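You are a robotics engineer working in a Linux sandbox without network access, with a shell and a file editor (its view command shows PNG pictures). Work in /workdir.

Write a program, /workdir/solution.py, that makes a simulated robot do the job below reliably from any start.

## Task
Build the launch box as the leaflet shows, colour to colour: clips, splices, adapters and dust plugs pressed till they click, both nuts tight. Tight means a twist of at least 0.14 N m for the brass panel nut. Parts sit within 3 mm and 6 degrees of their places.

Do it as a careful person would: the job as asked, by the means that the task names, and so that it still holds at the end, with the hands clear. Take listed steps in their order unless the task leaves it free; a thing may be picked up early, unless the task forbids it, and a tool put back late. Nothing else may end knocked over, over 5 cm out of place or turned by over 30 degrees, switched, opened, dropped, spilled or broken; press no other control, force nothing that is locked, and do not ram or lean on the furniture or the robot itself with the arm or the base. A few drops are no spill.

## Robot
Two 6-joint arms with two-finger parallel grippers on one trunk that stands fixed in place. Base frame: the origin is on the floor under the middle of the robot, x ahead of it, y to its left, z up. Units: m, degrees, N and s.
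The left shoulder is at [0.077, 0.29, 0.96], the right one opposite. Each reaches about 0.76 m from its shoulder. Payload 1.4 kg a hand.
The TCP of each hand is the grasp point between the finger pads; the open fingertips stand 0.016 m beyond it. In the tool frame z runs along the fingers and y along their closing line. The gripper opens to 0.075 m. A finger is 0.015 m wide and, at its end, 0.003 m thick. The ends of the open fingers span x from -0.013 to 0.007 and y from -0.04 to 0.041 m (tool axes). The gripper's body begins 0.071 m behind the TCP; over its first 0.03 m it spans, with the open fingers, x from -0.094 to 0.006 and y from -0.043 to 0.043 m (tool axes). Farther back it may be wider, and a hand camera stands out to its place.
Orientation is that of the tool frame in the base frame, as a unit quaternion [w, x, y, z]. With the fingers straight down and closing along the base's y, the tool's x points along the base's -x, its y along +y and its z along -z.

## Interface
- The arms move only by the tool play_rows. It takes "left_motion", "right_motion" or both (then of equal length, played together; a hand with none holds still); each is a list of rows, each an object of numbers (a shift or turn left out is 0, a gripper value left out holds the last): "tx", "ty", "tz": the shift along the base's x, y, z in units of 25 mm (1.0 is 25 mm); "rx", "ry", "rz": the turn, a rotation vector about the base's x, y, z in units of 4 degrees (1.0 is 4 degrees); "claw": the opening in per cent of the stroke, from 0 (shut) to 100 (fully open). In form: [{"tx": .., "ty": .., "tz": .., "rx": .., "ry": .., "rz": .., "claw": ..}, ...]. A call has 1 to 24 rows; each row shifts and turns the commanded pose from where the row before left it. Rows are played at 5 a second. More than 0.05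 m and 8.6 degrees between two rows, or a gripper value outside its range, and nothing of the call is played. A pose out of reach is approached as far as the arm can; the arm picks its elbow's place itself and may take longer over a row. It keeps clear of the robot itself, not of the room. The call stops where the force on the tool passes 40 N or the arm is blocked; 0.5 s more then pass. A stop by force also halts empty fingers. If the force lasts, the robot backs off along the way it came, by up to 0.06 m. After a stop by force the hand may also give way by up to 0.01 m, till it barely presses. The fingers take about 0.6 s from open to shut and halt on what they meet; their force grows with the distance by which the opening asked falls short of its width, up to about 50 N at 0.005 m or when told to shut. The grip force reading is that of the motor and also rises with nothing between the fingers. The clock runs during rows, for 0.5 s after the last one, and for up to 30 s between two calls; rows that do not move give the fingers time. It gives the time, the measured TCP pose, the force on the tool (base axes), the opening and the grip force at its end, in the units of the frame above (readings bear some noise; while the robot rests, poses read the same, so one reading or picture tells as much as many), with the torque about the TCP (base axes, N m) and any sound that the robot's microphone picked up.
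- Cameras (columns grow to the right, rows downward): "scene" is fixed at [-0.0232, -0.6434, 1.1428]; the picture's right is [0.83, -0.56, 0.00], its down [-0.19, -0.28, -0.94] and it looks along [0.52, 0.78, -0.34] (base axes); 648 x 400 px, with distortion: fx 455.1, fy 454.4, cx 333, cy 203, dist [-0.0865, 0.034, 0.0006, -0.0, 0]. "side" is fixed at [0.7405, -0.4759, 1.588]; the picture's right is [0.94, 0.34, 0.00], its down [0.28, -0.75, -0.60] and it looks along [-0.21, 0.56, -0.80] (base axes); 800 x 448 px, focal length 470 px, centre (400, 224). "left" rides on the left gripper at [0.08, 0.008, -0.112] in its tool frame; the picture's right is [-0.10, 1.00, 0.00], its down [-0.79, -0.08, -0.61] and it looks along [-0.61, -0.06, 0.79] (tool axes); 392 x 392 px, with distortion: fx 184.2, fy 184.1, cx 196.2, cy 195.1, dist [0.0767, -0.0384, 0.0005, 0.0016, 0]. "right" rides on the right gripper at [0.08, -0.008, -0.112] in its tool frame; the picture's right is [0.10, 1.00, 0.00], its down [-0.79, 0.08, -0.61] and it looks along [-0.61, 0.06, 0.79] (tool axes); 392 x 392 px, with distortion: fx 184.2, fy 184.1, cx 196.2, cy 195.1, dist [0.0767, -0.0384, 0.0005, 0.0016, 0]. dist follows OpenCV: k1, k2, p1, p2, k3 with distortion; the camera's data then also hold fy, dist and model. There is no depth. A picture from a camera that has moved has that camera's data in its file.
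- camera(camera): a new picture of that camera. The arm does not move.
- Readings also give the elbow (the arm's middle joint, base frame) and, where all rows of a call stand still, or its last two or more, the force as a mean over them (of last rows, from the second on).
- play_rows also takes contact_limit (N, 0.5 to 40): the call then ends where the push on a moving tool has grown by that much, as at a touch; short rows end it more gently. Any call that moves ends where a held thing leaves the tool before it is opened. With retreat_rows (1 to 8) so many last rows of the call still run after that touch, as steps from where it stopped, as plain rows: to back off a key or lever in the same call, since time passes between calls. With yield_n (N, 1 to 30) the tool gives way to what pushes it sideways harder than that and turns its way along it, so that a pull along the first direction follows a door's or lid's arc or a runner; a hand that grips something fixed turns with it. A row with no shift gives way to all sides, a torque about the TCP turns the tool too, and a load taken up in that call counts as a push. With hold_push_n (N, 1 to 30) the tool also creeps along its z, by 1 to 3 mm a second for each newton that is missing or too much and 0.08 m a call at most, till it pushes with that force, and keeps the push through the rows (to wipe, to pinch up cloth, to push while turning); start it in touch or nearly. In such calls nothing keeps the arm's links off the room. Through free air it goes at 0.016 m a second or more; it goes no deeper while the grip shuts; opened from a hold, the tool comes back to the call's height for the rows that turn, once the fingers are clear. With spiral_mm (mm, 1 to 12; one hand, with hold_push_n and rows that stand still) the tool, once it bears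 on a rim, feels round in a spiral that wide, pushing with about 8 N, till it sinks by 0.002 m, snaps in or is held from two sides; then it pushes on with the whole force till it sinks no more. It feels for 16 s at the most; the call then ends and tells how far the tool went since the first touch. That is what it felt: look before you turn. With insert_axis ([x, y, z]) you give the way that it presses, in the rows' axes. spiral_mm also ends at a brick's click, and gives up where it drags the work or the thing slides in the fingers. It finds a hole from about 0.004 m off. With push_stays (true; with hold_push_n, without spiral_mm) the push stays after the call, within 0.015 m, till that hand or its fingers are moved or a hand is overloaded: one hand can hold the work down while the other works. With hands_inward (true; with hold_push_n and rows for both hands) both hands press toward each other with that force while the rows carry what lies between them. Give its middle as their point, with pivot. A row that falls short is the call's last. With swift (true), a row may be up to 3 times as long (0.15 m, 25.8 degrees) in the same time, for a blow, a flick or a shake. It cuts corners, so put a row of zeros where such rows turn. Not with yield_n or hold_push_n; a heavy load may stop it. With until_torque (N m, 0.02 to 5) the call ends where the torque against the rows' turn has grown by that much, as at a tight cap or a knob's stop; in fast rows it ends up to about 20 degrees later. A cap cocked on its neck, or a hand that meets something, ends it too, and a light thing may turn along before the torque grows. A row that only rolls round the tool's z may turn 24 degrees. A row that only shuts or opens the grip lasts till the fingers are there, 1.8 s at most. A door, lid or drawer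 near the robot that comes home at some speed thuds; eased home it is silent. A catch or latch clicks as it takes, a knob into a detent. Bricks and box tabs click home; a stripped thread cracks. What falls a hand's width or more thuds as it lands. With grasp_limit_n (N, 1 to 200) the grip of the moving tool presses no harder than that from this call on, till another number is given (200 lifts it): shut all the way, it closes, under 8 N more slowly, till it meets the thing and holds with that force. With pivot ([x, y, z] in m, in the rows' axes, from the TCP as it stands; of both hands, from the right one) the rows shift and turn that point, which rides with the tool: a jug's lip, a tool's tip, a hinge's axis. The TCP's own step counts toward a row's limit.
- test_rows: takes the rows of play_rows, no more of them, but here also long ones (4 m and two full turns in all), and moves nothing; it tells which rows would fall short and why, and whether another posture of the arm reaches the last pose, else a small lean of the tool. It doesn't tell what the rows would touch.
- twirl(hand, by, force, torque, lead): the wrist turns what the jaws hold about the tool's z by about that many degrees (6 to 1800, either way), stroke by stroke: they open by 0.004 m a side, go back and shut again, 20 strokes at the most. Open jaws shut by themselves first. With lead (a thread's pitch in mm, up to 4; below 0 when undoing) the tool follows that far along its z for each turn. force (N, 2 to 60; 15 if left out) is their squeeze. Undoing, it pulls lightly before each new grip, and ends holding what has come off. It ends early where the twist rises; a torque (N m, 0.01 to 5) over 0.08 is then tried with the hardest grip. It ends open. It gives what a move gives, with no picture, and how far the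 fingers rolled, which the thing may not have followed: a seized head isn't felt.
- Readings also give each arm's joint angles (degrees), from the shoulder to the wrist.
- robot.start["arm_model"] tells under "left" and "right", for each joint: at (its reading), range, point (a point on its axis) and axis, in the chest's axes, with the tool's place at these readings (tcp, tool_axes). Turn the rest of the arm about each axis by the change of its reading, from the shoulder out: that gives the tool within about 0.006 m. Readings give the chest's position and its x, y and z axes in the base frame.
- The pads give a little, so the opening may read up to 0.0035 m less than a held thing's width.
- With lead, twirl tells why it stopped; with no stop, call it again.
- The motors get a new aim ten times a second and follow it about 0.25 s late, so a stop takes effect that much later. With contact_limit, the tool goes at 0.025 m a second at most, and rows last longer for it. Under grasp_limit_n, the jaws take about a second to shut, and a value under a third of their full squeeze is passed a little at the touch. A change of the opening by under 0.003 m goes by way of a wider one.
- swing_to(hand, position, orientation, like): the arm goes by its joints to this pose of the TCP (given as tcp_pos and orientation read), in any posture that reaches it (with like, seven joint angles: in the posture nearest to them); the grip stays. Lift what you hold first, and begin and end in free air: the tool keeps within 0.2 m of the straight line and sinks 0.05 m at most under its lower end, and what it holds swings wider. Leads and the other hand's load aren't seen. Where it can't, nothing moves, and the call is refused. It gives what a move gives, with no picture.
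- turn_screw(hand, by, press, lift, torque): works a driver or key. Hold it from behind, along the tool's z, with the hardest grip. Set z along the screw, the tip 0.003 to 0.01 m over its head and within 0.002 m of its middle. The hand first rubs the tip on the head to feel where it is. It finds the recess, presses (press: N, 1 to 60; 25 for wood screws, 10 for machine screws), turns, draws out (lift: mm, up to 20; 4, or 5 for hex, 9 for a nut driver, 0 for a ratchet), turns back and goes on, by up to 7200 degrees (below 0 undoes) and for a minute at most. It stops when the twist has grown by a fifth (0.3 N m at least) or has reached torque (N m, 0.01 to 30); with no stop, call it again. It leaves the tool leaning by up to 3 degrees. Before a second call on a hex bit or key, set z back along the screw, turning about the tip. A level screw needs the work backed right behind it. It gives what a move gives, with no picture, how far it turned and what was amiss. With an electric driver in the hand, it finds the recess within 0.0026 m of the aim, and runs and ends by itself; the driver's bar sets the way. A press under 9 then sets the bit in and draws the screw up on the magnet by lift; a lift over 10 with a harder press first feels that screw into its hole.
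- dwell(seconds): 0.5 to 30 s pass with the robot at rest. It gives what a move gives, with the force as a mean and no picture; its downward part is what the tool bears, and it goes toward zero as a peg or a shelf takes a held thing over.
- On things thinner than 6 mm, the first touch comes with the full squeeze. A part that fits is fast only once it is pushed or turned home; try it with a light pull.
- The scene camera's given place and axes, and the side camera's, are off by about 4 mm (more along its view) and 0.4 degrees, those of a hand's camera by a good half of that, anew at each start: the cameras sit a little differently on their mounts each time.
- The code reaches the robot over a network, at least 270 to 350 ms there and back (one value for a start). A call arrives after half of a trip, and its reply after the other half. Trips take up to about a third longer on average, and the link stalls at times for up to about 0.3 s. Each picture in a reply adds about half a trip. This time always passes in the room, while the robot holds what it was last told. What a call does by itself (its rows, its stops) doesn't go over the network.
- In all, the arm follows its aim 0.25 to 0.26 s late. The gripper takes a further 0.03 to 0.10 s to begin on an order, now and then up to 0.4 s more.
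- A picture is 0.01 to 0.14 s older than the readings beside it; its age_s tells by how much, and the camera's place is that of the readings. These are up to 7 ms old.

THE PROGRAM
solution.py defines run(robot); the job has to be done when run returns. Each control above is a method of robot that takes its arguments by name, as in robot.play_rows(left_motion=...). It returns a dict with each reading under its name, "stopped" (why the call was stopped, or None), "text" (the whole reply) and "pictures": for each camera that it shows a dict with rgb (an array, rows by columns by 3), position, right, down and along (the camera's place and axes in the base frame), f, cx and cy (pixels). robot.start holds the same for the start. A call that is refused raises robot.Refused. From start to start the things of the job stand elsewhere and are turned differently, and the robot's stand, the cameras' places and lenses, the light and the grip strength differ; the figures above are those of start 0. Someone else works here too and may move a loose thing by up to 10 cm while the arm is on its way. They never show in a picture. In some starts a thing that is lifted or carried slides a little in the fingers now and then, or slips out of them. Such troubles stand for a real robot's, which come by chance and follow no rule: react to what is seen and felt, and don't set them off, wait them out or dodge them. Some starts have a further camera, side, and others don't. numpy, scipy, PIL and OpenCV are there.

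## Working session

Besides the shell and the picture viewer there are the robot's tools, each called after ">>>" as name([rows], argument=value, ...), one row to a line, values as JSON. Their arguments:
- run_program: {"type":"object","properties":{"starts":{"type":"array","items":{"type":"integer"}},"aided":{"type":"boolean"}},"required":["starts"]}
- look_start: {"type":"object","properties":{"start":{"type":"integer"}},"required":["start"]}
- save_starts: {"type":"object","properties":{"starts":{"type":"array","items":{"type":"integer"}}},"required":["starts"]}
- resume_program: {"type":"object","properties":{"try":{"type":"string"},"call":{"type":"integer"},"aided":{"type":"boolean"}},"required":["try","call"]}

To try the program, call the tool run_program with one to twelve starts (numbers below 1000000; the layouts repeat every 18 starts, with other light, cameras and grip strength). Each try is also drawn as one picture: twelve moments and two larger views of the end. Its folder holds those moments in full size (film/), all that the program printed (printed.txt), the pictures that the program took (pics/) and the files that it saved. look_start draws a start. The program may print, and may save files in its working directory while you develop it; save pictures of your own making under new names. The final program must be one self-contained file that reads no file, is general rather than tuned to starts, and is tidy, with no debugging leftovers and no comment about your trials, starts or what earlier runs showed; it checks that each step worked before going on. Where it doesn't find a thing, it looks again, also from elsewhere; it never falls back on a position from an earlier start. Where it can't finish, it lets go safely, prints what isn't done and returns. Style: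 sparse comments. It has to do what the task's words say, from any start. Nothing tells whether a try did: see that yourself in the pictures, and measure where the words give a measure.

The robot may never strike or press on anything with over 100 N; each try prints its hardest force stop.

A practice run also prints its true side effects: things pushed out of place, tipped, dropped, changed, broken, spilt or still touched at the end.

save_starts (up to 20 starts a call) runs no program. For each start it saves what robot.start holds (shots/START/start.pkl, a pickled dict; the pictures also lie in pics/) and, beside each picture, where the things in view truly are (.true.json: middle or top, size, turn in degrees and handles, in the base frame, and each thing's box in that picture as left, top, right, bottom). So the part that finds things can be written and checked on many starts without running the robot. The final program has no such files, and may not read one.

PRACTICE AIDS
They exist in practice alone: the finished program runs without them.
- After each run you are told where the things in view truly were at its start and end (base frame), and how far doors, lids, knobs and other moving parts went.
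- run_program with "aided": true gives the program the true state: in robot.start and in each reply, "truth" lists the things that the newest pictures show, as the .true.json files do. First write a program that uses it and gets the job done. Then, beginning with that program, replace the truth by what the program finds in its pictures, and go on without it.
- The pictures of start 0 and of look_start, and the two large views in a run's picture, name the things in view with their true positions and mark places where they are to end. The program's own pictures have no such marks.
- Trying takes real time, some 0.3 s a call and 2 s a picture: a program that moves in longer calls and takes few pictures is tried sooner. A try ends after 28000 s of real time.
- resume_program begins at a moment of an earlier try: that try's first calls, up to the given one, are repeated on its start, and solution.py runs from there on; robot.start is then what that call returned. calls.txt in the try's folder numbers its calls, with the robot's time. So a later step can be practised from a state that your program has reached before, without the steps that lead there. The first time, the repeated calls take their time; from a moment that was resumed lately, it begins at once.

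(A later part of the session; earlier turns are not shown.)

View /workdir/tmp/a.png

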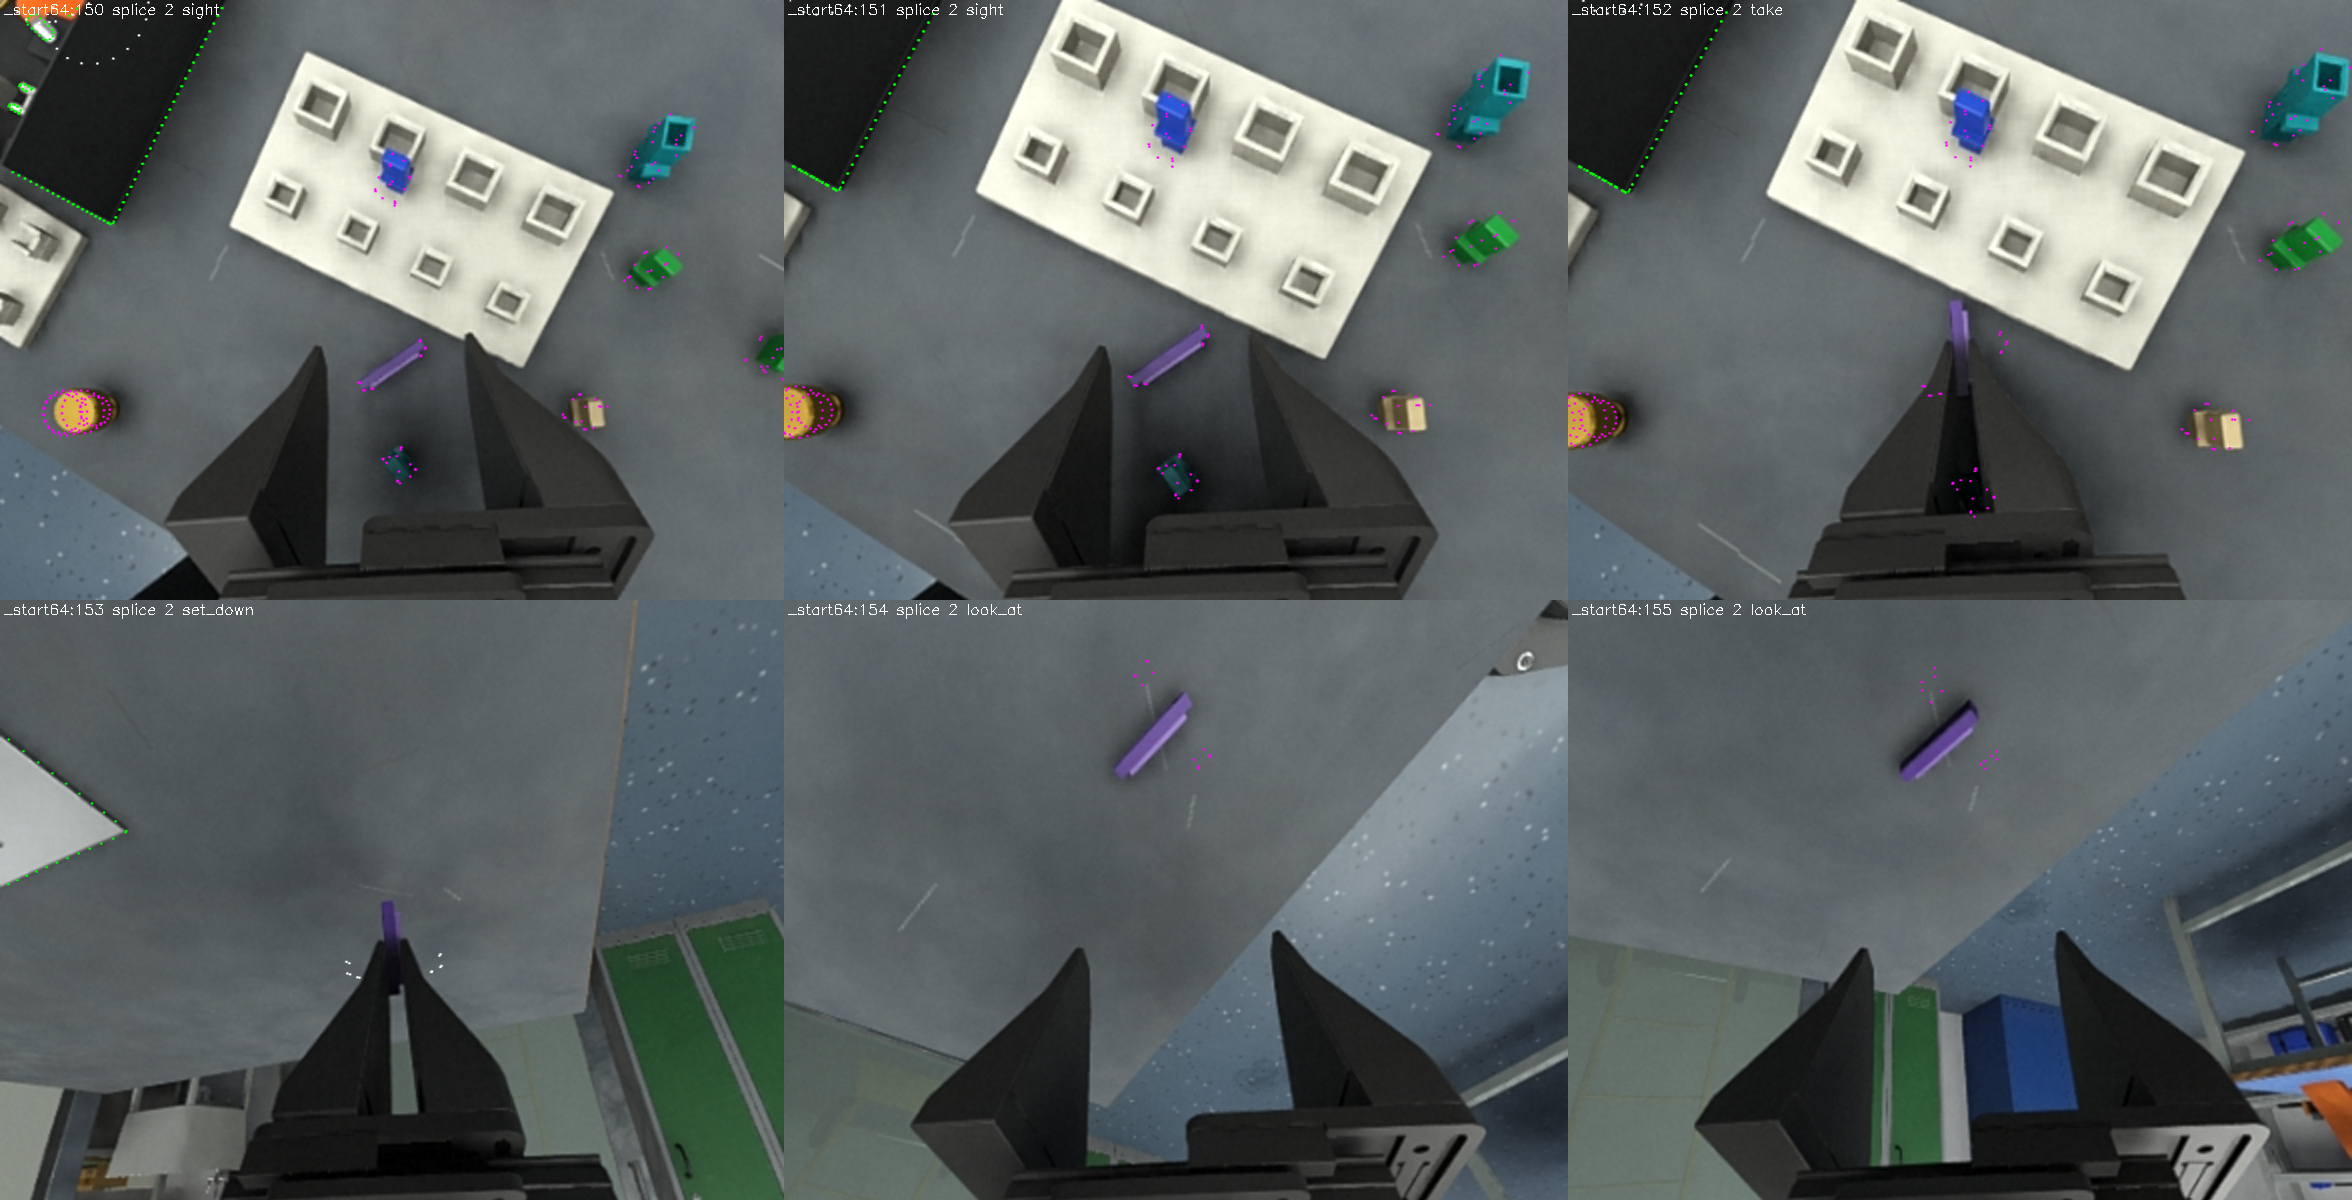

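```bash
cd /workdir/tmp; python3 t39.py 2 2 036_start64:169,171; cat ../src/e_plan.py
```

```text
# ---------------------------------------------------------------- where to look from and how to get there

def viewpoints(bench, arm, target, distances, unlike=None):
    """Poses from which the hand camera sees the target clear of the hand, the best first."""
    ahead, options = bearing(target - arm.base), []
    for turn, pitch, gaze, distance in itertools.product(rad([0, -45, 45, -90, 90]), rad(range(-20, 51, 10)),
                                                         rad([2, 16]), distances):
        R = downward(ahead + turn, pitch)
        sight = R @ [-np.sin(gaze), 0, np.cos(gaze)]
        T = pose(R, target - distance * sight - R @ arm.camera[:3, 3])
        q = inverse(arm.side, T)
        angle = np.pi if unlike is None else norm(aligning(sight, unit(target - unlike.T[:3, 3])))
        if slack(q) > 6 and q[2] > rad(34) and T[2, 3] > TABLE + 0.06 and angle > rad(12):
            cost = distance / 0.05 + (np.arccos(-sight[2]) / rad(22)) ** 2 + abs(q - arm.q).max() / rad(100)
            options.append((cost + max(0.0, 28 - np.degrees(angle)) / 2, T))
    for _, T in sorted(options, key=lambda o: o[0]):
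        X = apply(T, hand_points(STROKE))
        if (slack(arm.solve(T)) > 2 and all(clearance(X, t, 0.03) > 0.025 for t in bench.things)
                and bench.in_plain_sight(apply(T, arm.camera[:3, 3]), target, 0.012)):
            yield T


def calibration_poses(arm, target, count, rng):
    """Poses with widely different wrist angles that all show the target."""
    out = []
    for _ in range(20000):
        R = rot(rad(rng.normal(0, 16, 3)) * [1, 1, 0]) @ downward(rng.uniform(-np.pi, np.pi))
        sight = R @ arm.camera[:3, :3] @ unit(np.array([rng.uniform(-0.5, 0.5), rng.uniform(-0.65, -0.25), 1]))
        T = pose(R, target - rng.uniform(0.2, 0.3) * sight - R @ arm.camera[:3, 3])
        q = inverse(arm.side, T)
        if slack(q) > 10 and q[2] > rad(42) and R[2, 2] < -0.75 and 0.86 < T[2, 3] < 0.97 and 0.3 < T[0, 3] < 0.62:
            out.append((q[5], T))
            if len(out) == 5 * count:
                break
    return [T for _, T in sorted(out, key=lambda o: o[0] * np.sign(0.01 - arm.q[5]))[2::5]]


def outline(thing):
    """Points all over a thing's underside, in its own frame."""
    if thing.kind in SHAPE:
        return thing.form.hull
    x, y = (np.linspace(-s / 2, s / 2, int(s / 0.02) + 2) for s in thing.form.size[:2])
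    return np.array(list(itertools.product(x, y, [0.0])))


def route(bench, arm, goal, opening):
    """Joint vectors that lead to the goal over everything on the table."""
    end = arm.solve(goal)
    if slack(end) < 0:
        raise Trouble('a pose is out of reach')
    X = hand_points(opening)[::3]
    if arm.load:
        X = np.r_[X, apply(arm.load.local, outline(arm.load))]

    def line(a, b):
        return list(np.linspace(a, b, int(abs((b - a) / rad([5, 6, 8, 8, 10, 20])).max()) + 2))

    def farthest(path):
        return max(apply(arm.tool_at(q, 0), X)[:, 0].max() for q in path)

    path = line(arm.q, end)
    if farthest(path) > max(0.67, farthest([arm.q, end]) + 0.01):
        via = np.r_[(arm.q[0] + end[0]) / 2, rad([40, 90, 50]), (arm.q[4:] + end[4:]) / 2]
        path = min(path, line(arm.q, via) + line(via, end)[1:], key=farthest)
    lifts = []
    for q in path:
        Y = apply(arm.tool_at(q, 0), X)
        floor = np.full(len(Y), TABLE + (0.11 if bench.case.local is None else 0.05))
        if bench.case.local is not None and not bench.case.held:
            floor[bench.case.spacing(Y) < 0.035] = TABLE + (0.1 if bench.shut else 0.08)
        lifts.append(max(0.0, (floor + (0.012 if arm.weight else 0) - Y[:, 2]).max()))
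    stops = []
    for i, q in enumerate(path):
        lift = max(lifts[max(i - 1, 0):i + 2])
        high = inverse(arm.side, shifted(forward(arm.side, q), UP * lift))
        stops.append(high if slack(high) > 1 else q + FREE[1] * lift / tool_jacobian(arm.side, q)[2, 1])
    return stops + [end]


# ---------------------------------------------------------------- the leaflet's steps

Step = namedtuple('Step', 'name kind hue frame seat')
# How far above its seat a part first meets it, and how far off it may be then (mm).
ENTRY = dict(spool=26.2, clip=7.8, splice=3, panel=8, nut=5.5, adapter=11, plug=7.6)
PLAY = dict(spool=0.9, clip=1.0, splice=1.5, panel=1.0, nut=1.6, adapter=0.7, plug=0.7)
STROKE_START, STROKE_ANGLE, THREAD = rad(-97), rad(205), rad(1530)


def leaflet():
    def at(xy, z):
        return pose(p=np.array([*xy, z]) * MM)

    return ([Step(f'{k} spool', 'spool', CLASS[k], 'case', at(xy, 4)) for k, xy in HUBS.items()]
            + [Step(f'clip on the {k} spool', 'clip', RED, 'case', at(xy, 30.5)) for k, xy in HUBS.items()]
            + [Step(f'splice {i + 1}', 'splice', PURPLE, 'case', at(xy, 16.5)) for i, xy in enumerate(CRADLES)]
            + [Step('panel', 'panel', None, 'case', at((0, 0), LEDGE))]
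            + [Step(f'nut {i + 1}', 'nut', WARM, 'case', at(xy, 52.5)) for i, xy in enumerate(STUDS)]
            + [Step(f'{k} adapter', 'adapter', CLASS[k], 'panel', at(xy, -9)) for k, xy in PORTS.items()]
            + [Step(f'{k} dust plug', 'plug', CLASS[k], 'panel', at(xy, 9)) for k, xy in PORTS.items()])


STEPS = leaflet()
PANEL_STEP = next(s for s in STEPS if s.kind == 'panel')


# ---------------------------------------------------------------- grasps and places

# Where the fingertips go (mm), the axis along which they close (None: any), width, length and a cost.
Hold = namedtuple('Hold', 'point axis width length cost')
HOLDS = dict(
    spool=[Hold((0, 0, 16), None, 56, 0, 0)],
    clip=[Hold((0, 0, 4), None, 23.7, 0, 0)],
    nut=[Hold((0, 0, 8), None, 21.2, 0, 0)],
    splice=[Hold((x, 0, 2), 1, 6.1, 25, abs(x) / 3) for x in (0, -9, 9)] + [Hold((0, 0, 1.5), 0, 37.8, 6, 3)],
    adapter=[Hold((0, 0, 16), 1, 11.2, 13, 0), Hold((0, 0, 17), 0, 13.1, 11, 1)],
    plug=[Hold((0, 0, 13), 1, 5.7, 11, 0), Hold((0, 0, 13), 0, 11.3, 6, 1.5)],
    panel=[Hold((0, 14, 12), 1, 13.3, 0, 0), Hold((0, 14, 16), 0, 65, 0, 2)],
    case=[Hold((0, y, 32), 1, 3, 0, 0) for y in (-66.5, 66.5)] + [Hold((x, 14, 32), 0, 3, 0, 1) for x in (-101.5, 101.5)])
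SCRAPING = 30
LYING_HOLD = dict(spool=13, clip=6, nut=12, splice=3, adapter=21, plug=16)
Grasp = namedtuple('Grasp', 'cost tool grip opening width blocker square', defaults=[None, False])
Move = namedtuple('Move', 'cost arm grasp goal')


def hand_at(point, yaw, pitch, roll=0.0):
    """The tool's pose that has the pads over a point and their lowest corner level with it."""
    R = downward(yaw, pitch) @ rot_z(roll)
    T = pose(R, point - R @ [np.interp(pitch, rad([-25, 0, 20, 55]), [-5, -1, 2, 11]) * MM, 0, TIP])
    return shifted(T, UP * (point[2] - apply(T, [[-5 * MM, 0, TIP], [6 * MM, 0, TIP]])[:, 2].min()))


def body_height(tool):
    return (BODY @ tool[2, :3]).min() + tool[2, 3] - TABLE


def lowness(tool):
    """A cost for the nearness of the hand's body and camera to the table."""
    height = body_height(tool)
    return 4 * max(0.0, 1 - height / 0.012) ** 2 if height > MM else np.inf


def crowding(things, tool, *openings):
    """A cost for the hand's nearness to things, and the loose part that is in its way."""
    fingers, body = apply(tool, np.vstack([fingers_at(w) for w in openings])), apply(tool, BODY)
    cost, blocker = 0.0 if fingers[:, 2].min() > TABLE + 0.5 * MM else np.inf, None
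    for thing in things:
        over = np.maximum(thing.spacing(body), body[:, 2] - thing.hull[:, 2].max()).min()
        room = min(clearance(fingers, thing, 8 * MM), over - 2 * MM)
        cost += 6 * (1 - max(room, 0) / (8 * MM)) ** 2
        if room < 0.5 * MM and thing.kind == 'tray':
            cost += SCRAPING
        elif room < 0.5 * MM:
            if thing.on or thing.kind not in SHAPE:
                return np.inf, None
            cost, blocker = cost + 20, thing
    return cost, blocker


def attitudes(thing, distance, square):
    """The pitches and rolls of the hand to try, each with how far short of the hold it may stop."""
    small = thing.kind in SHAPE
    if square and small:
        return [(0.0, 0.0, 1.8 * MM * (thing.kind == 'splice'))]
    if distance < 0.66:
        pitches = [0, 10, 20, 28, 36, 43, 48, 53] + [-20, -30, -38] * int(tilt_of(thing.T) > rad(20))
        return [(p, 0.0, 0.0) for p in rad(pitches)] + [(p, 0.0, 5 * MM) for p in rad([43, 53]) if small]
    shorts = np.array([0, 2, 4, 6] if small else [0, 3, 6, 9]) * MM
    return itertools.product(rad([40, 45, 49, 52, *range(54, 63)]), rad([0, -18, 18] if small else [0]), shorts)


def reaches(arm, thing, hold, square):
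    """The ways to put the fingers on a hold, each as a cost, the tool's pose, the grip and the span to be opened."""
    T, small, tilt = thing.T, thing.kind in SHAPE, tilt_of(thing.T)
    perched, top = thing.kind == 'splice' and not thing.grounded, thing.hull[:, 2].max()
    point, skews = apply(T, np.array(hold.point) * MM), rad([0, -15, 15, -30, 30] if small and not square else [0])
    if tilt > rad(150) and thing.kind == 'adapter':
        point = apply(T, UP * 9 * MM)
    elif tilt > rad(20):
        point = apply(T, np.array([hold.point[0], 0, LYING_HOLD[thing.kind]]) * MM)
        point[2] = max(point[2] - 4 * MM, TABLE + thing.lift + 1.5 * MM)
    point, out = point - UP * 2.5 * MM * perched, (point - arm.base) * [1, 1, 0]
    if hold.axis is not None:
        axes = [T[:3, hold.axis]]
    elif np.sin(tilt) > 0.3:
        axes = [unit(np.cross(UP, T[:3, 2]))]
    else:
        axes, skews = [rot_z(bearing(out) + a)[:, 1] for a in rad(range(0, 180, 15))], [0]
    for axis, side, skew in itertools.product(axes, (-1, 1), skews):
        yaw = bearing(axis) - side * np.pi / 2 + skew
        if norm(out) > 0.66 and abs(wrap(yaw - bearing(out))) > rad(50) or norm(out) > 0.76:
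            continue
        for pitch, roll, short in attitudes(thing, norm(out), square):
            tool = hand_at(point - short * rot_z(yaw)[:, 0], yaw, pitch, roll)
            rise = np.clip(2 * MM - body_height(tool), 0, max(0.0, top - point[2] - 4 * MM))
            tool, turn = shifted(tool, UP * rise), aligning(side * axis, tool[:3, 1])
            flaws = norm(turn) / rad(15), pitch / rad(35), roll / rad(10), rise / (2 * MM), short / MM / (2.7 if small else 5)
            cost = hold.cost + 15 * (perched and hold.axis == 1) + np.sum(np.square(flaws)) + arm.strain(tool) + lowness(tool)
            if cost < np.inf and norm(turn) < rad(42):
                cost += 7 * sum(apart(tool, F, 8 * MM, 25) < 1 for F in thing.failed)
                yield cost, tool, inv(tool) @ turned(T, turn, point), (hold.width + hold.length * np.sin(norm(turn))) * MM


def grasps(bench, arm, thing, count, square=False):
    """The cheapest ways to pick a thing up. Square ones close on its faces, a part's with an upright hand."""
    small, found = thing.kind in SHAPE, []
    options = [(*way, hold.width * MM) for hold in HOLDS[thing.kind][:1 if square and small else None]
               for way in reaches(arm, thing, hold, square)]
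    others = [t for t in bench.things if t is not thing and (t.kind != 'tray' or thing.lift < 3 * MM)]
    for cost, tool, grip, span, width in sorted(options, key=lambda o: o[0])[:400]:
        if len(found) == count and cost > found[-1].cost - 1:
            break
        cost += 8 * (small and not bench.in_plain_sight(apply(tool, arm.camera[:3, 3]), thing.centre, 8 * MM))
        for opening, extra in ((min(span + 0.016, STROKE), 0), (min(span + 0.009, STROKE), 2)):
            near, blocker = crowding(others, tool, opening, width + 3 * MM)
            if near < (SCRAPING if square else np.inf) and clearance(apply(tool, hand_points(opening)), thing, MM) > 0.5 * MM:
                found.append(Grasp(cost + near + extra, tool, grip, opening, width, blocker, square))
            if near < 2:
                break
        found = sorted(found, key=lambda g: g.cost)[:count]
    return found


def raking(bench, arm, part):
    """The pose in which the shut hand, rolled on its side, lays its fingertips on a far part."""
    out, others = unit((part.centre - arm.base) * [1, 1, 0]), [t for t in bench.things if t is not part]
    top, options = np.r_[part.centre[:2], part.hull[:, 2].max()], []
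    for pitch, roll, beyond in itertools.product(rad(range(48, 67, 2)), rad([-90, 90]), np.arange(-6, 13, 3) * MM):
        R = downward(bearing(out), pitch) @ rot_z(roll)
        tool = pose(R, top + beyond * out + (2 * MM - 0.4 * max(beyond, 0)) * UP - R @ [0, 0, TIP])
        cost = arm.strain(tool) + lowness(shifted(tool, -UP * 4 * MM)) + crowding(others, tool, 0.0)[0] - beyond / (2 * MM)
        options.append((cost, tool))
    cost, tool = min(options, key=lambda o: o[0])
    if cost == np.inf:
        raise Trouble(f'the {part.kind} lies out of reach')
    return tool


def pinched(part, tool, grip):
    """A part's pose once the fingers have turned and drawn it into line."""
    T, closing = part.T, tool[:3, 1]
    turn = aligning(T[:3, :3] @ grip[1, :3], closing)
    if not part.form.lathed or norm(turn) > rad(10):
        T = turned(T, turn, apply(tool, [0, 0, TIP]))
    return shifted(T, closing * (closing @ (tool @ grip - T)[:3, 3]))


def seating(bench, arm, step, grip, width):
    """The cost of the best way round for a part in its seat, and that pose in the seat's frame."""
    F, thing = getattr(bench, step.frame).T, FORM[step.kind]
    turns = [0] if step.kind == 'panel' else range(0, 360, 10 if thing.lathed else 180)
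    fitted = [t for t in bench.frames + bench.on_show() if not t.held and t.kind != step.kind or t.on is bench.panel]
    options = []
    for seat in (step.seat @ pose(rot_z(rad(a))) for a in turns):
        tool = F @ seat @ inv(grip)
        cost = arm.strain(tool) + arm.strain(shifted(tool, UP * (ENTRY[step.kind] * MM + 0.03)))
        if cost < np.inf:
            roll = inverse(arm.side, inv(arm.trunk()) @ tool)[5] - arm.rig.x[5]
            if step.kind == 'nut':
                cost = ((roll - STROKE_START) / rad(5)) ** 2
            else:
                cost += 2 * np.exp(-(roll / rad(35)) ** 2) + norm((apply(tool, arm.camera[:3, 3]) - F[:3, 3])[:2]) / 0.06
            options.append((cost, seat, tool))
    best = np.inf, None
    for cost, seat, tool in sorted(options, key=lambda o: o[0]):
        if cost < best[0]:
            best = min(best, (cost + crowding(fitted, tool, width + 8 * MM)[0], seat), key=lambda o: o[0])
    return best


def direct(bench, arm, thing, step):
    """The best grasp with which the thing can go straight into its seat, or None."""
    if thing.kind in SHAPE and (tilt_of(thing.T) > rad(6) or thing.lift > 3 * MM or not thing.grounded):
        return None
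    options = grasps(bench, arm, thing, 1 if thing.kind in SHAPE else 20, square=True)
    least_bend = rad(35) if thing.kind in SHAPE and thing.origin is None else 0
    options = [g._replace(cost=g.cost + seating(bench, arm, step, g.grip, g.width)[0]) for g in options
               if -g.tool[2, 2] > np.cos(rad(40)) and arm.solve(g.tool)[2] > least_bend]
    return min((g for g in options if g.cost < np.inf), key=lambda g: g.cost, default=None)


def places(bench, thing, rng, aside):
    """Random places for a thing, as x, y and yaw, with their costs; those of a part are for its middle."""
    base, small, count = shoulder('left'), thing.kind in SHAPE, 4000
    radius, ahead, yaw = rng.uniform([0.33, rad(-65), -np.pi], [0.62, rad(45), np.pi], (count, 3)).T
    if thing is bench.case:
        radius, ahead = rng.uniform([0.37, rad(-35)], [0.44, rad(35)], (count, 2)).T
        yaw = ahead + rng.choice([-0.5, 0.5], count) * np.pi + rng.normal(0, rad(15), count)
    xy = base[:2] + radius[:, None] * np.c_[np.cos(ahead), np.sin(ahead)]

    def laid_out(X):
        Z = (xy @ [1, 1j])[:, None] + np.exp(1j * yaw)[:, None] * (X[:, :2] @ [1, 1j])
        return np.dstack([Z.real, Z.imag, np.full(Z.shape, TABLE)])

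    X, girth = (laid_out(np.zeros((1, 3))), thing.girth) if small else (laid_out(outline(thing)), 0.0)
    cost = np.where(bench.from_edge(X).min(1) < girth + (0.035 if small else 0.012), np.inf, 0.0)
    for other in bench.things + bench.reserved:
        if other is not thing and not other.on:
            room = other.spacing(X).min(1) - girth
            movable = not small and not thing.held and (other.kind in SHAPE or other is bench.panel)
            cost += np.where(room > 0.015, 0, (12 if other is bench.panel else 3) if movable else np.inf)
            cost += np.clip(1 - room / (0.055 if other is bench.case else 0.04), 0, 1) ** 2 * (5 if small else 1.5)
    if thing is bench.case:
        seats = np.array([s.seat[:3, 3] for s in STEPS])
        reach = norm((laid_out(seats) - base)[..., :2], axis=2)
        cost += np.exp((reach.max(1) - 0.445) / 0.008) + np.exp((0.345 - reach.min(1)) / 0.008)
        cost += np.clip(0.22 - xy[:, 1], 0, None) / 0.04
    elif small:
        cost += np.where(radius < 0.45, ((radius - 0.39) / 0.06) ** 2, 8 + 30 * (radius - 0.45))
        cost += 3 * (aside & (xy[:, 1] < 0.35))
    else:
        cost += ((radius - 0.48) / 0.1) ** 2
    order = np.argsort(cost)[:min(np.isfinite(cost).sum(), 1200)]
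    return np.c_[xy, yaw][order], cost[order]


def levelled(tool):
    """The tool turned so that its closing line is level."""
    return turned(tool, aligning(tool[:3, 1], unit(tool[:3, 1] * [1, 1, 0])), tool[:3, 3])


def tiltings(thing, tool, grip):
    """Turns about the closing line that are worth making before a thing is set down, each with a cost."""
    T, axis = tool @ grip, tool[:3, 1]
    lean = np.arctan2(np.cross(UP, T[:3, 2]) @ axis, T[2, 2])
    if abs(T[:3, 2] @ axis) > 0.5:
        return [(0.0, 30)]
    if abs(lean) < rad(20):
        return [(-lean, 0)]
    across = abs(np.cross(axis, T[:3, 2]) @ T[:3, :3])[:2]
    tipping = min(np.arctan2(across @ thing.form.half[0, :2], thing.form.middle[2]), rad(40))
    out = [(np.sign(lean) * share * tipping - lean, 5 * share ** 2) for share in (0, 0.3, 0.6)]
    return out + [(-np.sign(lean) * rad(75), 14 + across @ thing.form.size[:2] / 0.004) if abs(lean) > rad(135) else (0.0, 15)]


def prospect(bench, worker, thing, goal):
    """A cost for what remains to be done with a thing once it stands at the goal."""
    kept = thing.local, thing.on, thing.grounded
    thing.local, thing.on, thing.grounded = goal, None, True
    if thing.kind in SHAPE:
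        thing.local = flat(goal[0, 3], goal[1, 3], yaw_of(goal))
        cost = min([8.0] + [0.5 * g.cost for g in grasps(bench, worker, thing, 1, square=True)])
    else:
        grasp = bench.panel.local is not None and not bench.shut and direct(bench, worker, bench.panel, PANEL_STEP)
        cost = min(0.3 * grasp.cost if grasp else np.inf, 5 if thing is bench.case else 14)
    thing.local, thing.on, thing.grounded = kept
    return cost


def transfer(bench, worker, holds, thing, rng, aside=False):
    """The best Move for a thing, by a random search over holds (an arm and a grasp) and places."""
    spots, costs = places(bench, thing, rng, aside)
    ways = sorted(((g.cost + extra, arm, g, rot(level[:3, 1] * turn) @ (level @ g.grip)[:3, :3], extra < 10)
                   for arm, g in holds for level in [levelled(g.tool)] for turn, extra in tiltings(thing, level, g.grip)),
                  key=lambda w: w[0])
    others = [t for t in bench.things if t is not thing and (thing.kind in SHAPE or t.kind not in SHAPE)]
    best, looks = Move(np.inf, None, None, None), 0
    for u, v in rng.random((4000 if ways and len(spots) else 0, 2)):
        cost, arm, grasp, R, upright = ways[int(len(ways) * u ** 1.5)]
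        i = int(len(spots) * v ** 2.5)
        cost += costs[i] * (1 if upright else 0.2)
        if cost >= best.cost or looks > 40:
            continue
        R = rot_z(spots[i, 2] - bearing(R[:, 0] if upright else R[:, 2])) @ R
        goal = pose(R, np.r_[spots[i, :2] - (R @ thing.form.middle)[:2], TABLE - (thing.form.hull @ R[2]).min()])
        drop = max(0.0, TABLE + 1.1 * MM - apply(goal @ inv(grasp.grip), hand_points(grasp.width + 0.012))[:, 2].min())
        goal = shifted(goal, UP * drop)
        tool = goal @ inv(grasp.grip)
        cost += arm.strain(tool) + lowness(tool) + drop / MM
        if not upright:
            home = arm.base - goal[:3, 3]
            cost += (wrap(spots[i, 2] - bearing(home)) / rad(30)) ** 2 + ((norm(home[:2]) - 0.46) / 0.06) ** 2
        if cost < best.cost:
            cost += arm.strain(shifted(tool, UP * 0.04)) + crowding(others, tool, grasp.width + 0.012)[0]
        if cost < best.cost and upright:
            cost, looks = cost + prospect(bench, worker, thing, goal), looks + 1
        if cost < best.cost:
            best = Move(cost, arm, grasp, goal)
    if best.arm is None:
        raise Trouble(f'no way to move the {thing.kind}')
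    return best


def next_offset(tried, play):
    """The offset most likely to find a hole that was missed at those tried (mm)."""
    grid = np.mgrid[-3:3.1:0.25, -3:3.1:0.25].reshape(2, -1).T
    belief = (1 + norm(grid, axis=1) ** 2 / 2) ** -2.5
    for miss in tried:
        belief *= 1 - 0.9 * np.exp(-(norm(grid - miss, axis=1) / play) ** 4)
    return grid[np.argmax(np.exp(-(norm(grid[:, None] - grid, axis=2) / play) ** 2) @ belief)]
```

View /workdir/tmp/a.png

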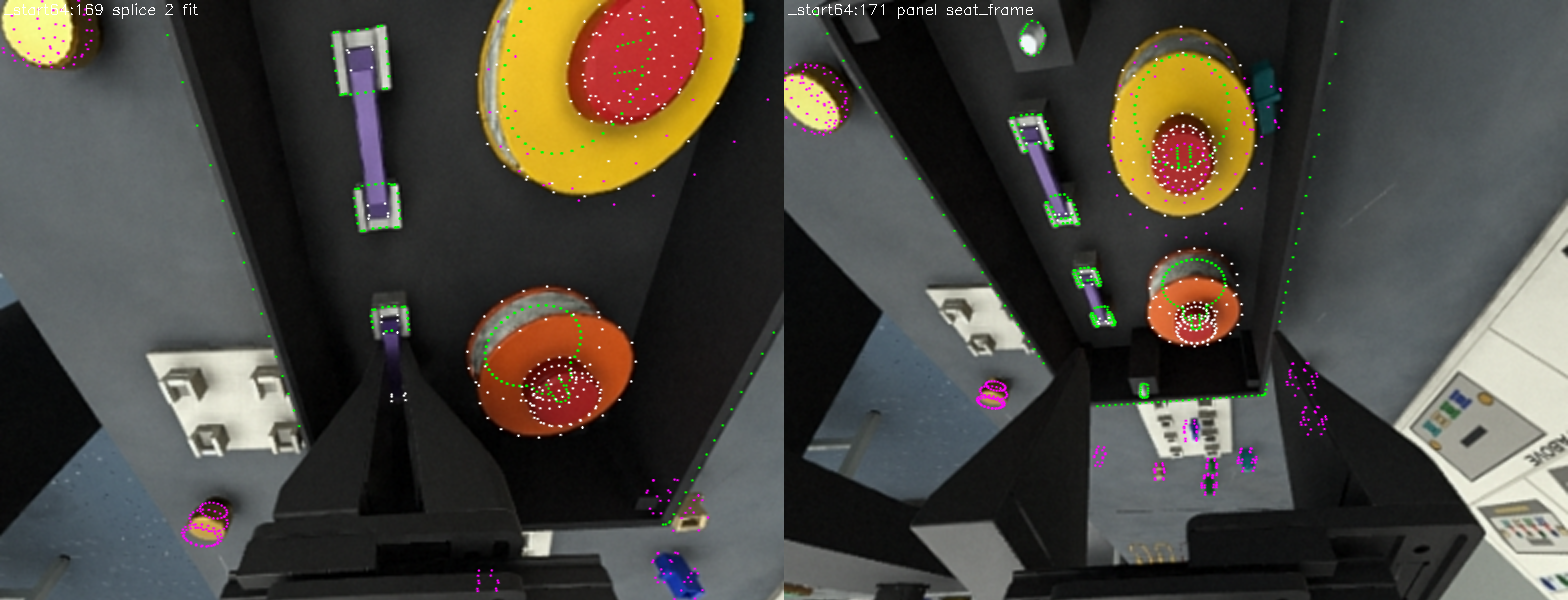

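```bash
cd /workdir; sed -n 316,366p src/g_job.py; grep -n -A22 "def hand_pieces" src/*.py | cut -d- -f3-; grep -n -E "^(FINGER|BODY|TIP|STROKE|CAMERA)" src/*.py
```

```text
    def make_way(self, thing, grasp):
        """Moves a part that lies on the thing or hinders the grasp; tells whether there was one."""
        riders = [p for p in self.bench.loose if p is not thing and p.known and p.lift > thing.lift + 4 * MM
                  and clearance(p.centre[None] - UP * (p.centre[2] - TABLE - p.lift), thing, 0.01) < 6 * MM]
        other = riders[0] if riders else grasp.blocker
        if other and self.inspect(other):
            self.shift(other, aside=True, patient=False)
        return other is not None

    def rake(self, part):
        """Draws a part nearer that lies too far out to be gripped."""
        arm = self.arms_for(part.centre)[0]
        self.land(arm, self.approach(arm, part, raking(self.bench, arm, part), 0.0))
        inward = 0.035 * unit((arm.base - part.centre) * [1, 1, 0])
        arm.glide(shifted(arm.tool, inward - UP * 3 * MM), 0.005, False)
        self.rise(arm)
        part.put(shifted(part.T, 0.5 * inward))
        part.failed = []

    def shift(self, thing, aside=False, patient=True):
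        """Sets a thing down where the left arm can work with it; a patient shift first clears the way."""
        bench = self.bench
        holds = [(arm, g) for arm in (self.left, self.right) for g in grasps(bench, arm, thing, 40)]
        reach = min(norm((thing.centre - arm.base)[:2]) for arm in (self.left, self.right))
        bearable = 24 if reach < 0.719 else 7
        if thing.kind in SHAPE and reach > 0.69 and all(g.cost > bearable and not g.blocker for _, g in holds):
            return self.rake(thing)
        move = transfer(bench, self.left, holds, thing, self.rng, aside)
        if patient and self.make_way(thing, move.grasp):
            return
        if thing.kind not in SHAPE:
            relative = inv(thing.T) @ move.grasp.tool
            self.clear(Thing('place', T=move.goal, form=thing.form), thing)
            move = move._replace(grasp=move.grasp._replace(tool=thing.T @ relative))
        self.take(move.arm, thing, move.grasp)
        self.set_down(move.arm, move.goal)
        if thing.kind not in SHAPE and apply(self.locate(thing), outline(thing))[:, 2].max() > TABLE + 8 * MM:
            with bench.keeping_off(Thing('place', T=thing.T, form=thing.form)) as place:
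                self.shift(thing)
            bench.notice(self.look_at(self.left, place.centre, OVERVIEW) or self.left.look())

    def clear(self, place, owner):
        bench = self.bench
        with bench.keeping_off(place):
            for _ in range(12):
                blocking = [t for t in bench.loose + [bench.panel] if t is not owner and not t.on
                            and place.spacing(apply(t.T, outline(t))).min() < 0.012]
                if not blocking:
                    return
                if blocking[0] is bench.panel:
                    self.locate(bench.panel)
src/c_arm.py:26:def hand_pieces(width):
    """The corners of the convex pieces that the hand's own camera sees of it."""
    rings = [np.array([(x, width / MM / 2 + y, z) for x in (back, 6) for y in (0, thick)]) for z, back, thick in FINGER]
    body = np.array(list(itertools.product((-96, 8), (-52, 52), (-56, -100))))
    return [np.r_[a, b] * [1, e, 1] * MM for a, b in zip(rings, rings[1:]) for e in (-1, 1)] + [body * MM]


def body_points():
    body = itertools.product(np.linspace(-96, 8, 7), np.linspace(-46, 46, 7), (-66, -100))
    camera = [(x + 12 * np.cos(a), y, z + 12 * np.sin(a)) for x, z in ((80, -112), (89, -123), (60, -125), (35, -130))
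              for y in (-24, -8, 8, 24) for a in np.arange(-1, 4) * np.pi / 6]
    wrist = itertools.product((-80, -8), (-36, 0, 36), (-130, -170))
    return np.array([*body, *camera, *wrist]) * MM


BODY = body_points()
FINGER_PAIR = finger_points()


def fingers_at(width):
    return FINGER_PAIR + np.repeat([1, -1], len(FINGER_PAIR) // 2)[:, None] * [0, width / 2, 0]


src/c_arm.py:3:STROKE = 0.075
src/c_arm.py:4:TIP = 0.0155
src/c_arm.py:14:FINGER = np.array([(15.5, -5, 2), (0, -19, 4.5), (-20, -37, 11), (-40, -57, 21), (-50, -72, 27), (-58, -96, 33)])
src/c_arm.py:41:BODY = body_points()
src/c_arm.py:42:FINGER_PAIR = finger_points()
src/e_plan.py:86:STROKE_START, STROKE_ANGLE, THREAD = rad(-97), rad(205), rad(1530)
```

```bash
cd /workdir; for s in 88 62 56 68 79 153 66 101 59; do echo "=== $s"; grep -B2 -E "Trying again|Giving up|Not done|ENOUGH|Traceback|CAME|slid|  !.*(force|thud|crack|pop)" runs/036_start$s/trace.txt | grep -vE "^--|weak" | cut -c1-125; done
```

```text
=== 88
            -> width 23.0 grip [-0.42 -1.02 -1.17 -0.02 -0.27  2.  ]
  417 #281  fit clip on the orange spool
         slid 3.1 pic 87
            -> width 5.5 grip [-3.24  0.02  4.62 -0.    1.17 -0.  ]
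  530 #375  fit splice 1
Trying again: the seat of the splice is out of reach.
  572 #406  fit splice 1
         touch 1 aim [0. 0.] at [-0.69 -0.06] out [-0.07 -1.  ] rot [-0.08  0.07 -0.11] sunk 6.2 F [-2.1 -1.3  2. ] J6 -81
         CAME ALONG
  615 #434  shift splice/7(628,-175,0.0 y-70 t90)
  615 #434   take right splice/7(628,-175,0.0 y-70 t90) G(c5.2 p28 o55)
Trying again: the fingers have missed the splice.
  643 #452   shift case/None(2128,-248,0.0 y151 t0)
Trying again: no way to move the case.
            -> width 5.5 grip [ 1.63 -0.31  2.09 -0.   -0.09  0.  ]
  725 #503  fit splice 2
Trying again: the seat of the splice is out of reach.
            -> width 5.5 grip [ 2.06 -0.13  2.08 -0.   -0.55 -0.  ]
  867 #587  fit splice 2
Trying again: the seat of the splice is out of reach.
            -> width 5.5 grip [ 1.57 -0.09  2.37 -0.   -1.14 -0.  ]
  902 #613  fit splice 2
Trying again: the seat of the splice is out of reach.
            -> width 5.5 grip [-2.44  0.21  2.33 -0.    0.58  0.  ]
  940 #641  fit splice 2
Trying again: the seat of the splice is out of reach.
            -> width 5.5 grip [ 2.05 -0.15  2.25 -0.   -0.39  0.  ]
 1086 #729  fit splice 2
Trying again: the seat of the splice is out of reach.
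            -> width 5.5 grip [-3.11  0.24  2.15 -0.    0.82  0.  ]
 1128 #761  fit splice 2
Trying again: the seat of the splice is out of reach.
=== 62
            -> width 5.5 grip [-2.83 -0.04  1.72  0.    0.26  0.  ]
  477 #316  fit splice 1
Trying again: the seat of the splice is out of reach.
            -> width 5.5 grip [ 1.78 -0.13  2.25 -0.   -0.88 -0.  ]
  521 #343  fit splice 1
Trying again: the seat of the splice is out of reach.
            -> width 5.5 grip [ 2.57 -0.18  2.04  0.   -0.23 -0.  ]
  564 #373  fit splice 1
Trying again: the seat of the splice is out of reach.
            -> width 5.5 grip [-3.82  0.06  2.12 -0.   -0.33 -0.  ]
  706 #459  fit splice 1
Trying again: the seat of the splice is out of reach.
=== 56
            -> True clip/1(398,39,0.0 y2 t0)
  342 #237  take left clip/1(398,39,0.0 y2 t0) G(c2.1 p0 o40)
Trying again: the clip is not where it was.
            -> width 5.5 grip [-1.58  0.03  2.03 -0.    0.54 -0.  ]
  501 #345  fit splice 1
Trying again: the seat of the splice is out of reach.
            -> width 5.5 grip [ 1.79  0.07  2.04 -0.   -0.07  0.  ]
  648 #446  fit splice 2
Trying again: the seat of the splice is out of reach.
            -> width 5.5 grip [-1.87 -0.02  2.14 -0.    0.62  0.  ]
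  690 #475  fit splice 2
Trying again: the seat of the splice is out of reach.
=== 68
  459 #292  shift splice/7(692,27,0.0 y44 t0)
  459 #292   take left splice/7(692,27,0.0 y44 t0) G(c9.4 p52 o55)
Trying again: the fingers have missed the splice.
            -> width 5.4 grip [-3.59 -0.09  2.5  -0.    0.7  -0.  ]
  574 #373  fit splice 1
Trying again: the seat of the splice is out of reach.
            -> True plug/6(376,29,0.0 y94 t0)
 1901 #1168  take left plug/6(376,29,0.0 y94 t0) G(c2.0 p0 o22)
Trying again: the plug is not where it was.
=== 79
            -> True clip/1(359,253,0.0 y1 t0)
  302 #198  take left clip/1(359,253,0.0 y1 t0) G(c2.7 p0 o40)
Trying again: the clip is not where it was.
  377 #258   shift splice/7(661,219,12.8 y119 t0)
  377 #258    take left splice/7(661,219,12.8 y119 t0) G(c14.0 p28 o57)
Trying again: the fingers have missed the splice.
            -> width 5.4 grip [-1.67 -0.12  2.61 -0.    0.71 -0.  ]
  604 #435  fit splice 1
Trying again: the seat of the splice is out of reach.
=== 153
             -> width 2.8 grip [-0.63  0.36  2.37  0.03  0.17 -0.26]
  260 #146   set_down left 
Trying again: the place for the case is not free.
  ! 152 play_rows stopped in row 1 (left hand): the held thing left the tool; the commanded pose is now the measured one []
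Trying again: the left arm stopped: stopped in row 1 (left hand): the held thing left the tool; the commanded pose is now the
=== 66
            -> True clip/1(403,116,0.0 y-3 t0)
  460 #312  take left clip/1(403,116,0.0 y-3 t0) G(c2.2 p0 o40)
Trying again: the clip is not where it was.
            -> width 5.5 grip [ 2.    0.12  2.24 -0.   -0.62  0.  ]
  665 #464  fit splice 2
Trying again: the seat of the splice is out of reach.
=== 101
            -> width 5.4 grip [ 4.44  0.37  2.24 -0.   -1.29  0.  ]
  628 #401  fit splice 1
Trying again: the seat of the splice is out of reach.
            -> width 5.4 grip [ 2.65  0.35  2.31 -0.   -1.    0.  ]
  669 #430  fit splice 1
Trying again: the seat of the splice is out of reach.
=== 59
  267 #154      shift splice/7(503,-149,0.0 y96 t0)
  267 #154       take left splice/7(503,-149,0.0 y96 t0) G(c8.8 p43 o55)
Trying again: the fingers have missed the splice.
  304 #175    locate panel/None(574,374,0.0 y-138 t0)
  311 #177    shift panel/None(575,374,0.0 y-138 t0)
Trying again: no way to move the panel.
            -> width 20.8 grip [ 0.72 -0.98  0.86 -0.68 -0.46 -0.69]
 1036 #670  fit nut 1
         slid 2.6 pic 178
            -> width 20.8 grip [-0.24  0.31  0.48  0.24  0.23  0.46]
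 1358 #834  fit nut 2
         slid 4.6 pic 203
            -> width 10.8 grip [-0.98  0.33  0.25  0.    0.63  0.  ]
 1901 #1164  fit teal adapter
         slid -2.2 pic 268
            -> width 5.1 grip [-0.5  -0.21 -2.1  -0.    0.51  0.  ]
 2040 #1250  fit green dust plug
         slid -2.3 pic 292
```

```bash
cd /workdir/tmp; sed -n 1,25p ../src/c_arm.py; grep -n -A22 "def case_solids" ../src/*.py | cut -d- -f3-; grep -n "splice=" ../src/*.py | head; grep -n "CRADLES =" -A2 ../src/*.py; grep -n -B3 -A10 "width" dev.py | sed -n 1,60p; diff <(cat src_036/e_plan.py) <(cat ../runs/035_start*/solution.py | head -0) >/dev/null; ls ../runs | grep 035
```

```text
# ---------------------------------------------------------------- arms

STROKE = 0.075
TIP = 0.0155
CHEST = np.array([0.06, 0.0, 0.96])
BACKLASH = rad([0.17, 0.04, 0, 0, 0.05, 0.03])
FRICTION = rad([0.26, 0.85, 0.55, 0.42, 0.35, 0.45])
READY = rad([0, 22, 85, 70, 0, 0])
STIFFNESS = np.array([150, 150, 150, 13, 13, 11])
SCATTER = rad([0.025, 0.09, 0.11, 0.07, 0.07, 0.03])


# Along a finger in the tool's frame: z, the x of its flared edge, its thickness (mm).
FINGER = np.array([(15.5, -5, 2), (0, -19, 4.5), (-20, -37, 11), (-40, -57, 21), (-50, -72, 27), (-58, -96, 33)])


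def finger_points():
    out = []
    for z in np.r_[15.5:-1:-3.1, -4:-60:-6]:
        back, thick = (np.interp(-z, -FINGER[:, 0], FINGER[:, i]) for i in (1, 2))
        out += [(x, y, z) for x in np.linspace(back, 6, 4 + int(-back / 9)) for y in (0, thick)]
    one = np.array(out) * MM
    return np.r_[one, one * [1, -1, 1]]


../src/b_vision.py:22:def case_solids():
    s = [box(0, 0, 0, 3, 206, 136, 'black'), box(0, -68, 16.5, 39.4, 110.6, 0.05, 'yellow')]
    for e in (-1, 1):
        s += [box(0, e * 66.5, 0, RIM, 206, 3, 'black'), box(e * 101.5, 0, 0, RIM, 3, 136, 'black')]
    for colour, (x, y) in HUBS.items():
        s += [disc(x, y, 3, 3.3, 40.3, colour), disc(x, y, 3, 27.2, 14.4, colour), disc(x, y, 3, PIN_TOP, 5, 'steel')]
    for x, y in STUDS:
        s += [box(np.sign(x) * 90, y, 0, LEDGE, 20, 20, 'black'), disc(x, y, LEDGE, STUD_TOP, 5, 'steel')]
    for (x0, y), e in itertools.product(CRADLES, (-1, 1)):
        x = x0 + 16.7 * e
        for bx, by, top, dx, dy in ((x, y, 14.2, 11.7, 13.3), (x + 4.6 * e, y, 18.1, 2.5, 13.3),
                                    (x, y - 5.45, 19.5, 11.7, 2.5), (x, y + 5.45, 19.5, 11.7, 2.5)):
            s += [box(bx, by, 3, top, dx, dy, 'black'), box(bx, by, top, top + 0.02, dx, dy, 'white')]
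    return s


def panel_solids():
    top, paint = PLATE, PLATE + 0.02
    s = [box(0, 0, 0, top, 198, 128, 'alu'), box(0, 14, 20, 26.5, 65, 13.3, 'black')]
    for colour, (x, y) in PORTS.items():
        s += [box(x, y, top, paint, 14, 11.6, 'hole')]
        s += [box(x, y + 11 * e, top, paint, 28, 6, colour) for e in (-1, 1)]
    for x, y in STUDS:
../src/d_world.py:10:AREA = dict(spool=2500e-6, clip=500e-6, splice=300e-6, nut=470e-6, adapter=400e-6, plug=200e-6)
../src/e_plan.py:84:ENTRY = dict(spool=26.2, clip=7.8, splice=3, panel=8, nut=5.5, adapter=11, plug=7.6)
../src/e_plan.py:85:PLAY = dict(spool=0.9, clip=1.0, splice=1.5, panel=1.0, nut=1.6, adapter=0.7, plug=0.7)
../src/e_plan.py:114:    splice=[Hold((x, 0, 2), 1, 6.1, 25, abs(x) / 3) for x in (0, -9, 9)] + [Hold((0, 0, 1.5), 0, 37.8, 6, 3)],
../src/e_plan.py:120:LYING_HOLD = dict(spool=13, clip=6, nut=12, splice=3, adapter=21, plug=16)
../src/b_vision.py:16:CRADLES = ((-36, -36), (36, -36))
../src/b_vision.py-17-STUDS = ((-88, -14), (88, -14))
../src/b_vision.py-18-PORTS = {'blue': (-54, -38), 'green': (-18, -38), 'beige': (18, -38), 'teal': (54, -38)}
1-# ---- development wrapper
2-import pickle, time, os, sys, traceback
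3:np.set_printoptions(precision=2, suppress=True, linewidth=200)
4-deg = np.degrees
5-LOG = []
6-def note(r):
7-    return [l for l in r['text'].split('\n') if l and not l.startswith(('time:', 'left_', 'right_', 'chest', 'left joints', 'right joints', 'stopped', 'stops so far'))]
8-class Spy:
9-    def __init__(s, robot): s.r = robot; s.start = robot.start; s.n = 0; s.truth = robot.start.get('truth'); s.tag = ''; s.Refused = robot.Refused; s.t = 0
10-    def __getattr__(s, name):
11-        if name.startswith('_'): raise AttributeError(name)
12-        def call(**kw):
13-            r = getattr(s.r, name)(**kw); s.n += 1
--
23-def look(a):
24-    v = _look(a); r = a.robot
25-    if hasattr(r, 'pic'):
26:        v.index = len(LOG); LOG.append(dict(kind='cam', tag='%s %s' % (r.tag, sys._getframe(1).f_code.co_name), h=a.side, pic=r.pic, truth=r.truth, T=v.T, tool=v.tool, q=v.q, lash=v.lash, width=v.width, n=r.n, t=r.t))
27-    return v
28-Arm.look = look
29-Arm.force = property(lambda a: np.array(a.reply[a.side + '_force']))
035_start117
035_start57
035_start60
035_start61
035_start67
035_start69
035_start71
035_start72
035_start73
035_start83
035_start91
035_start99
```

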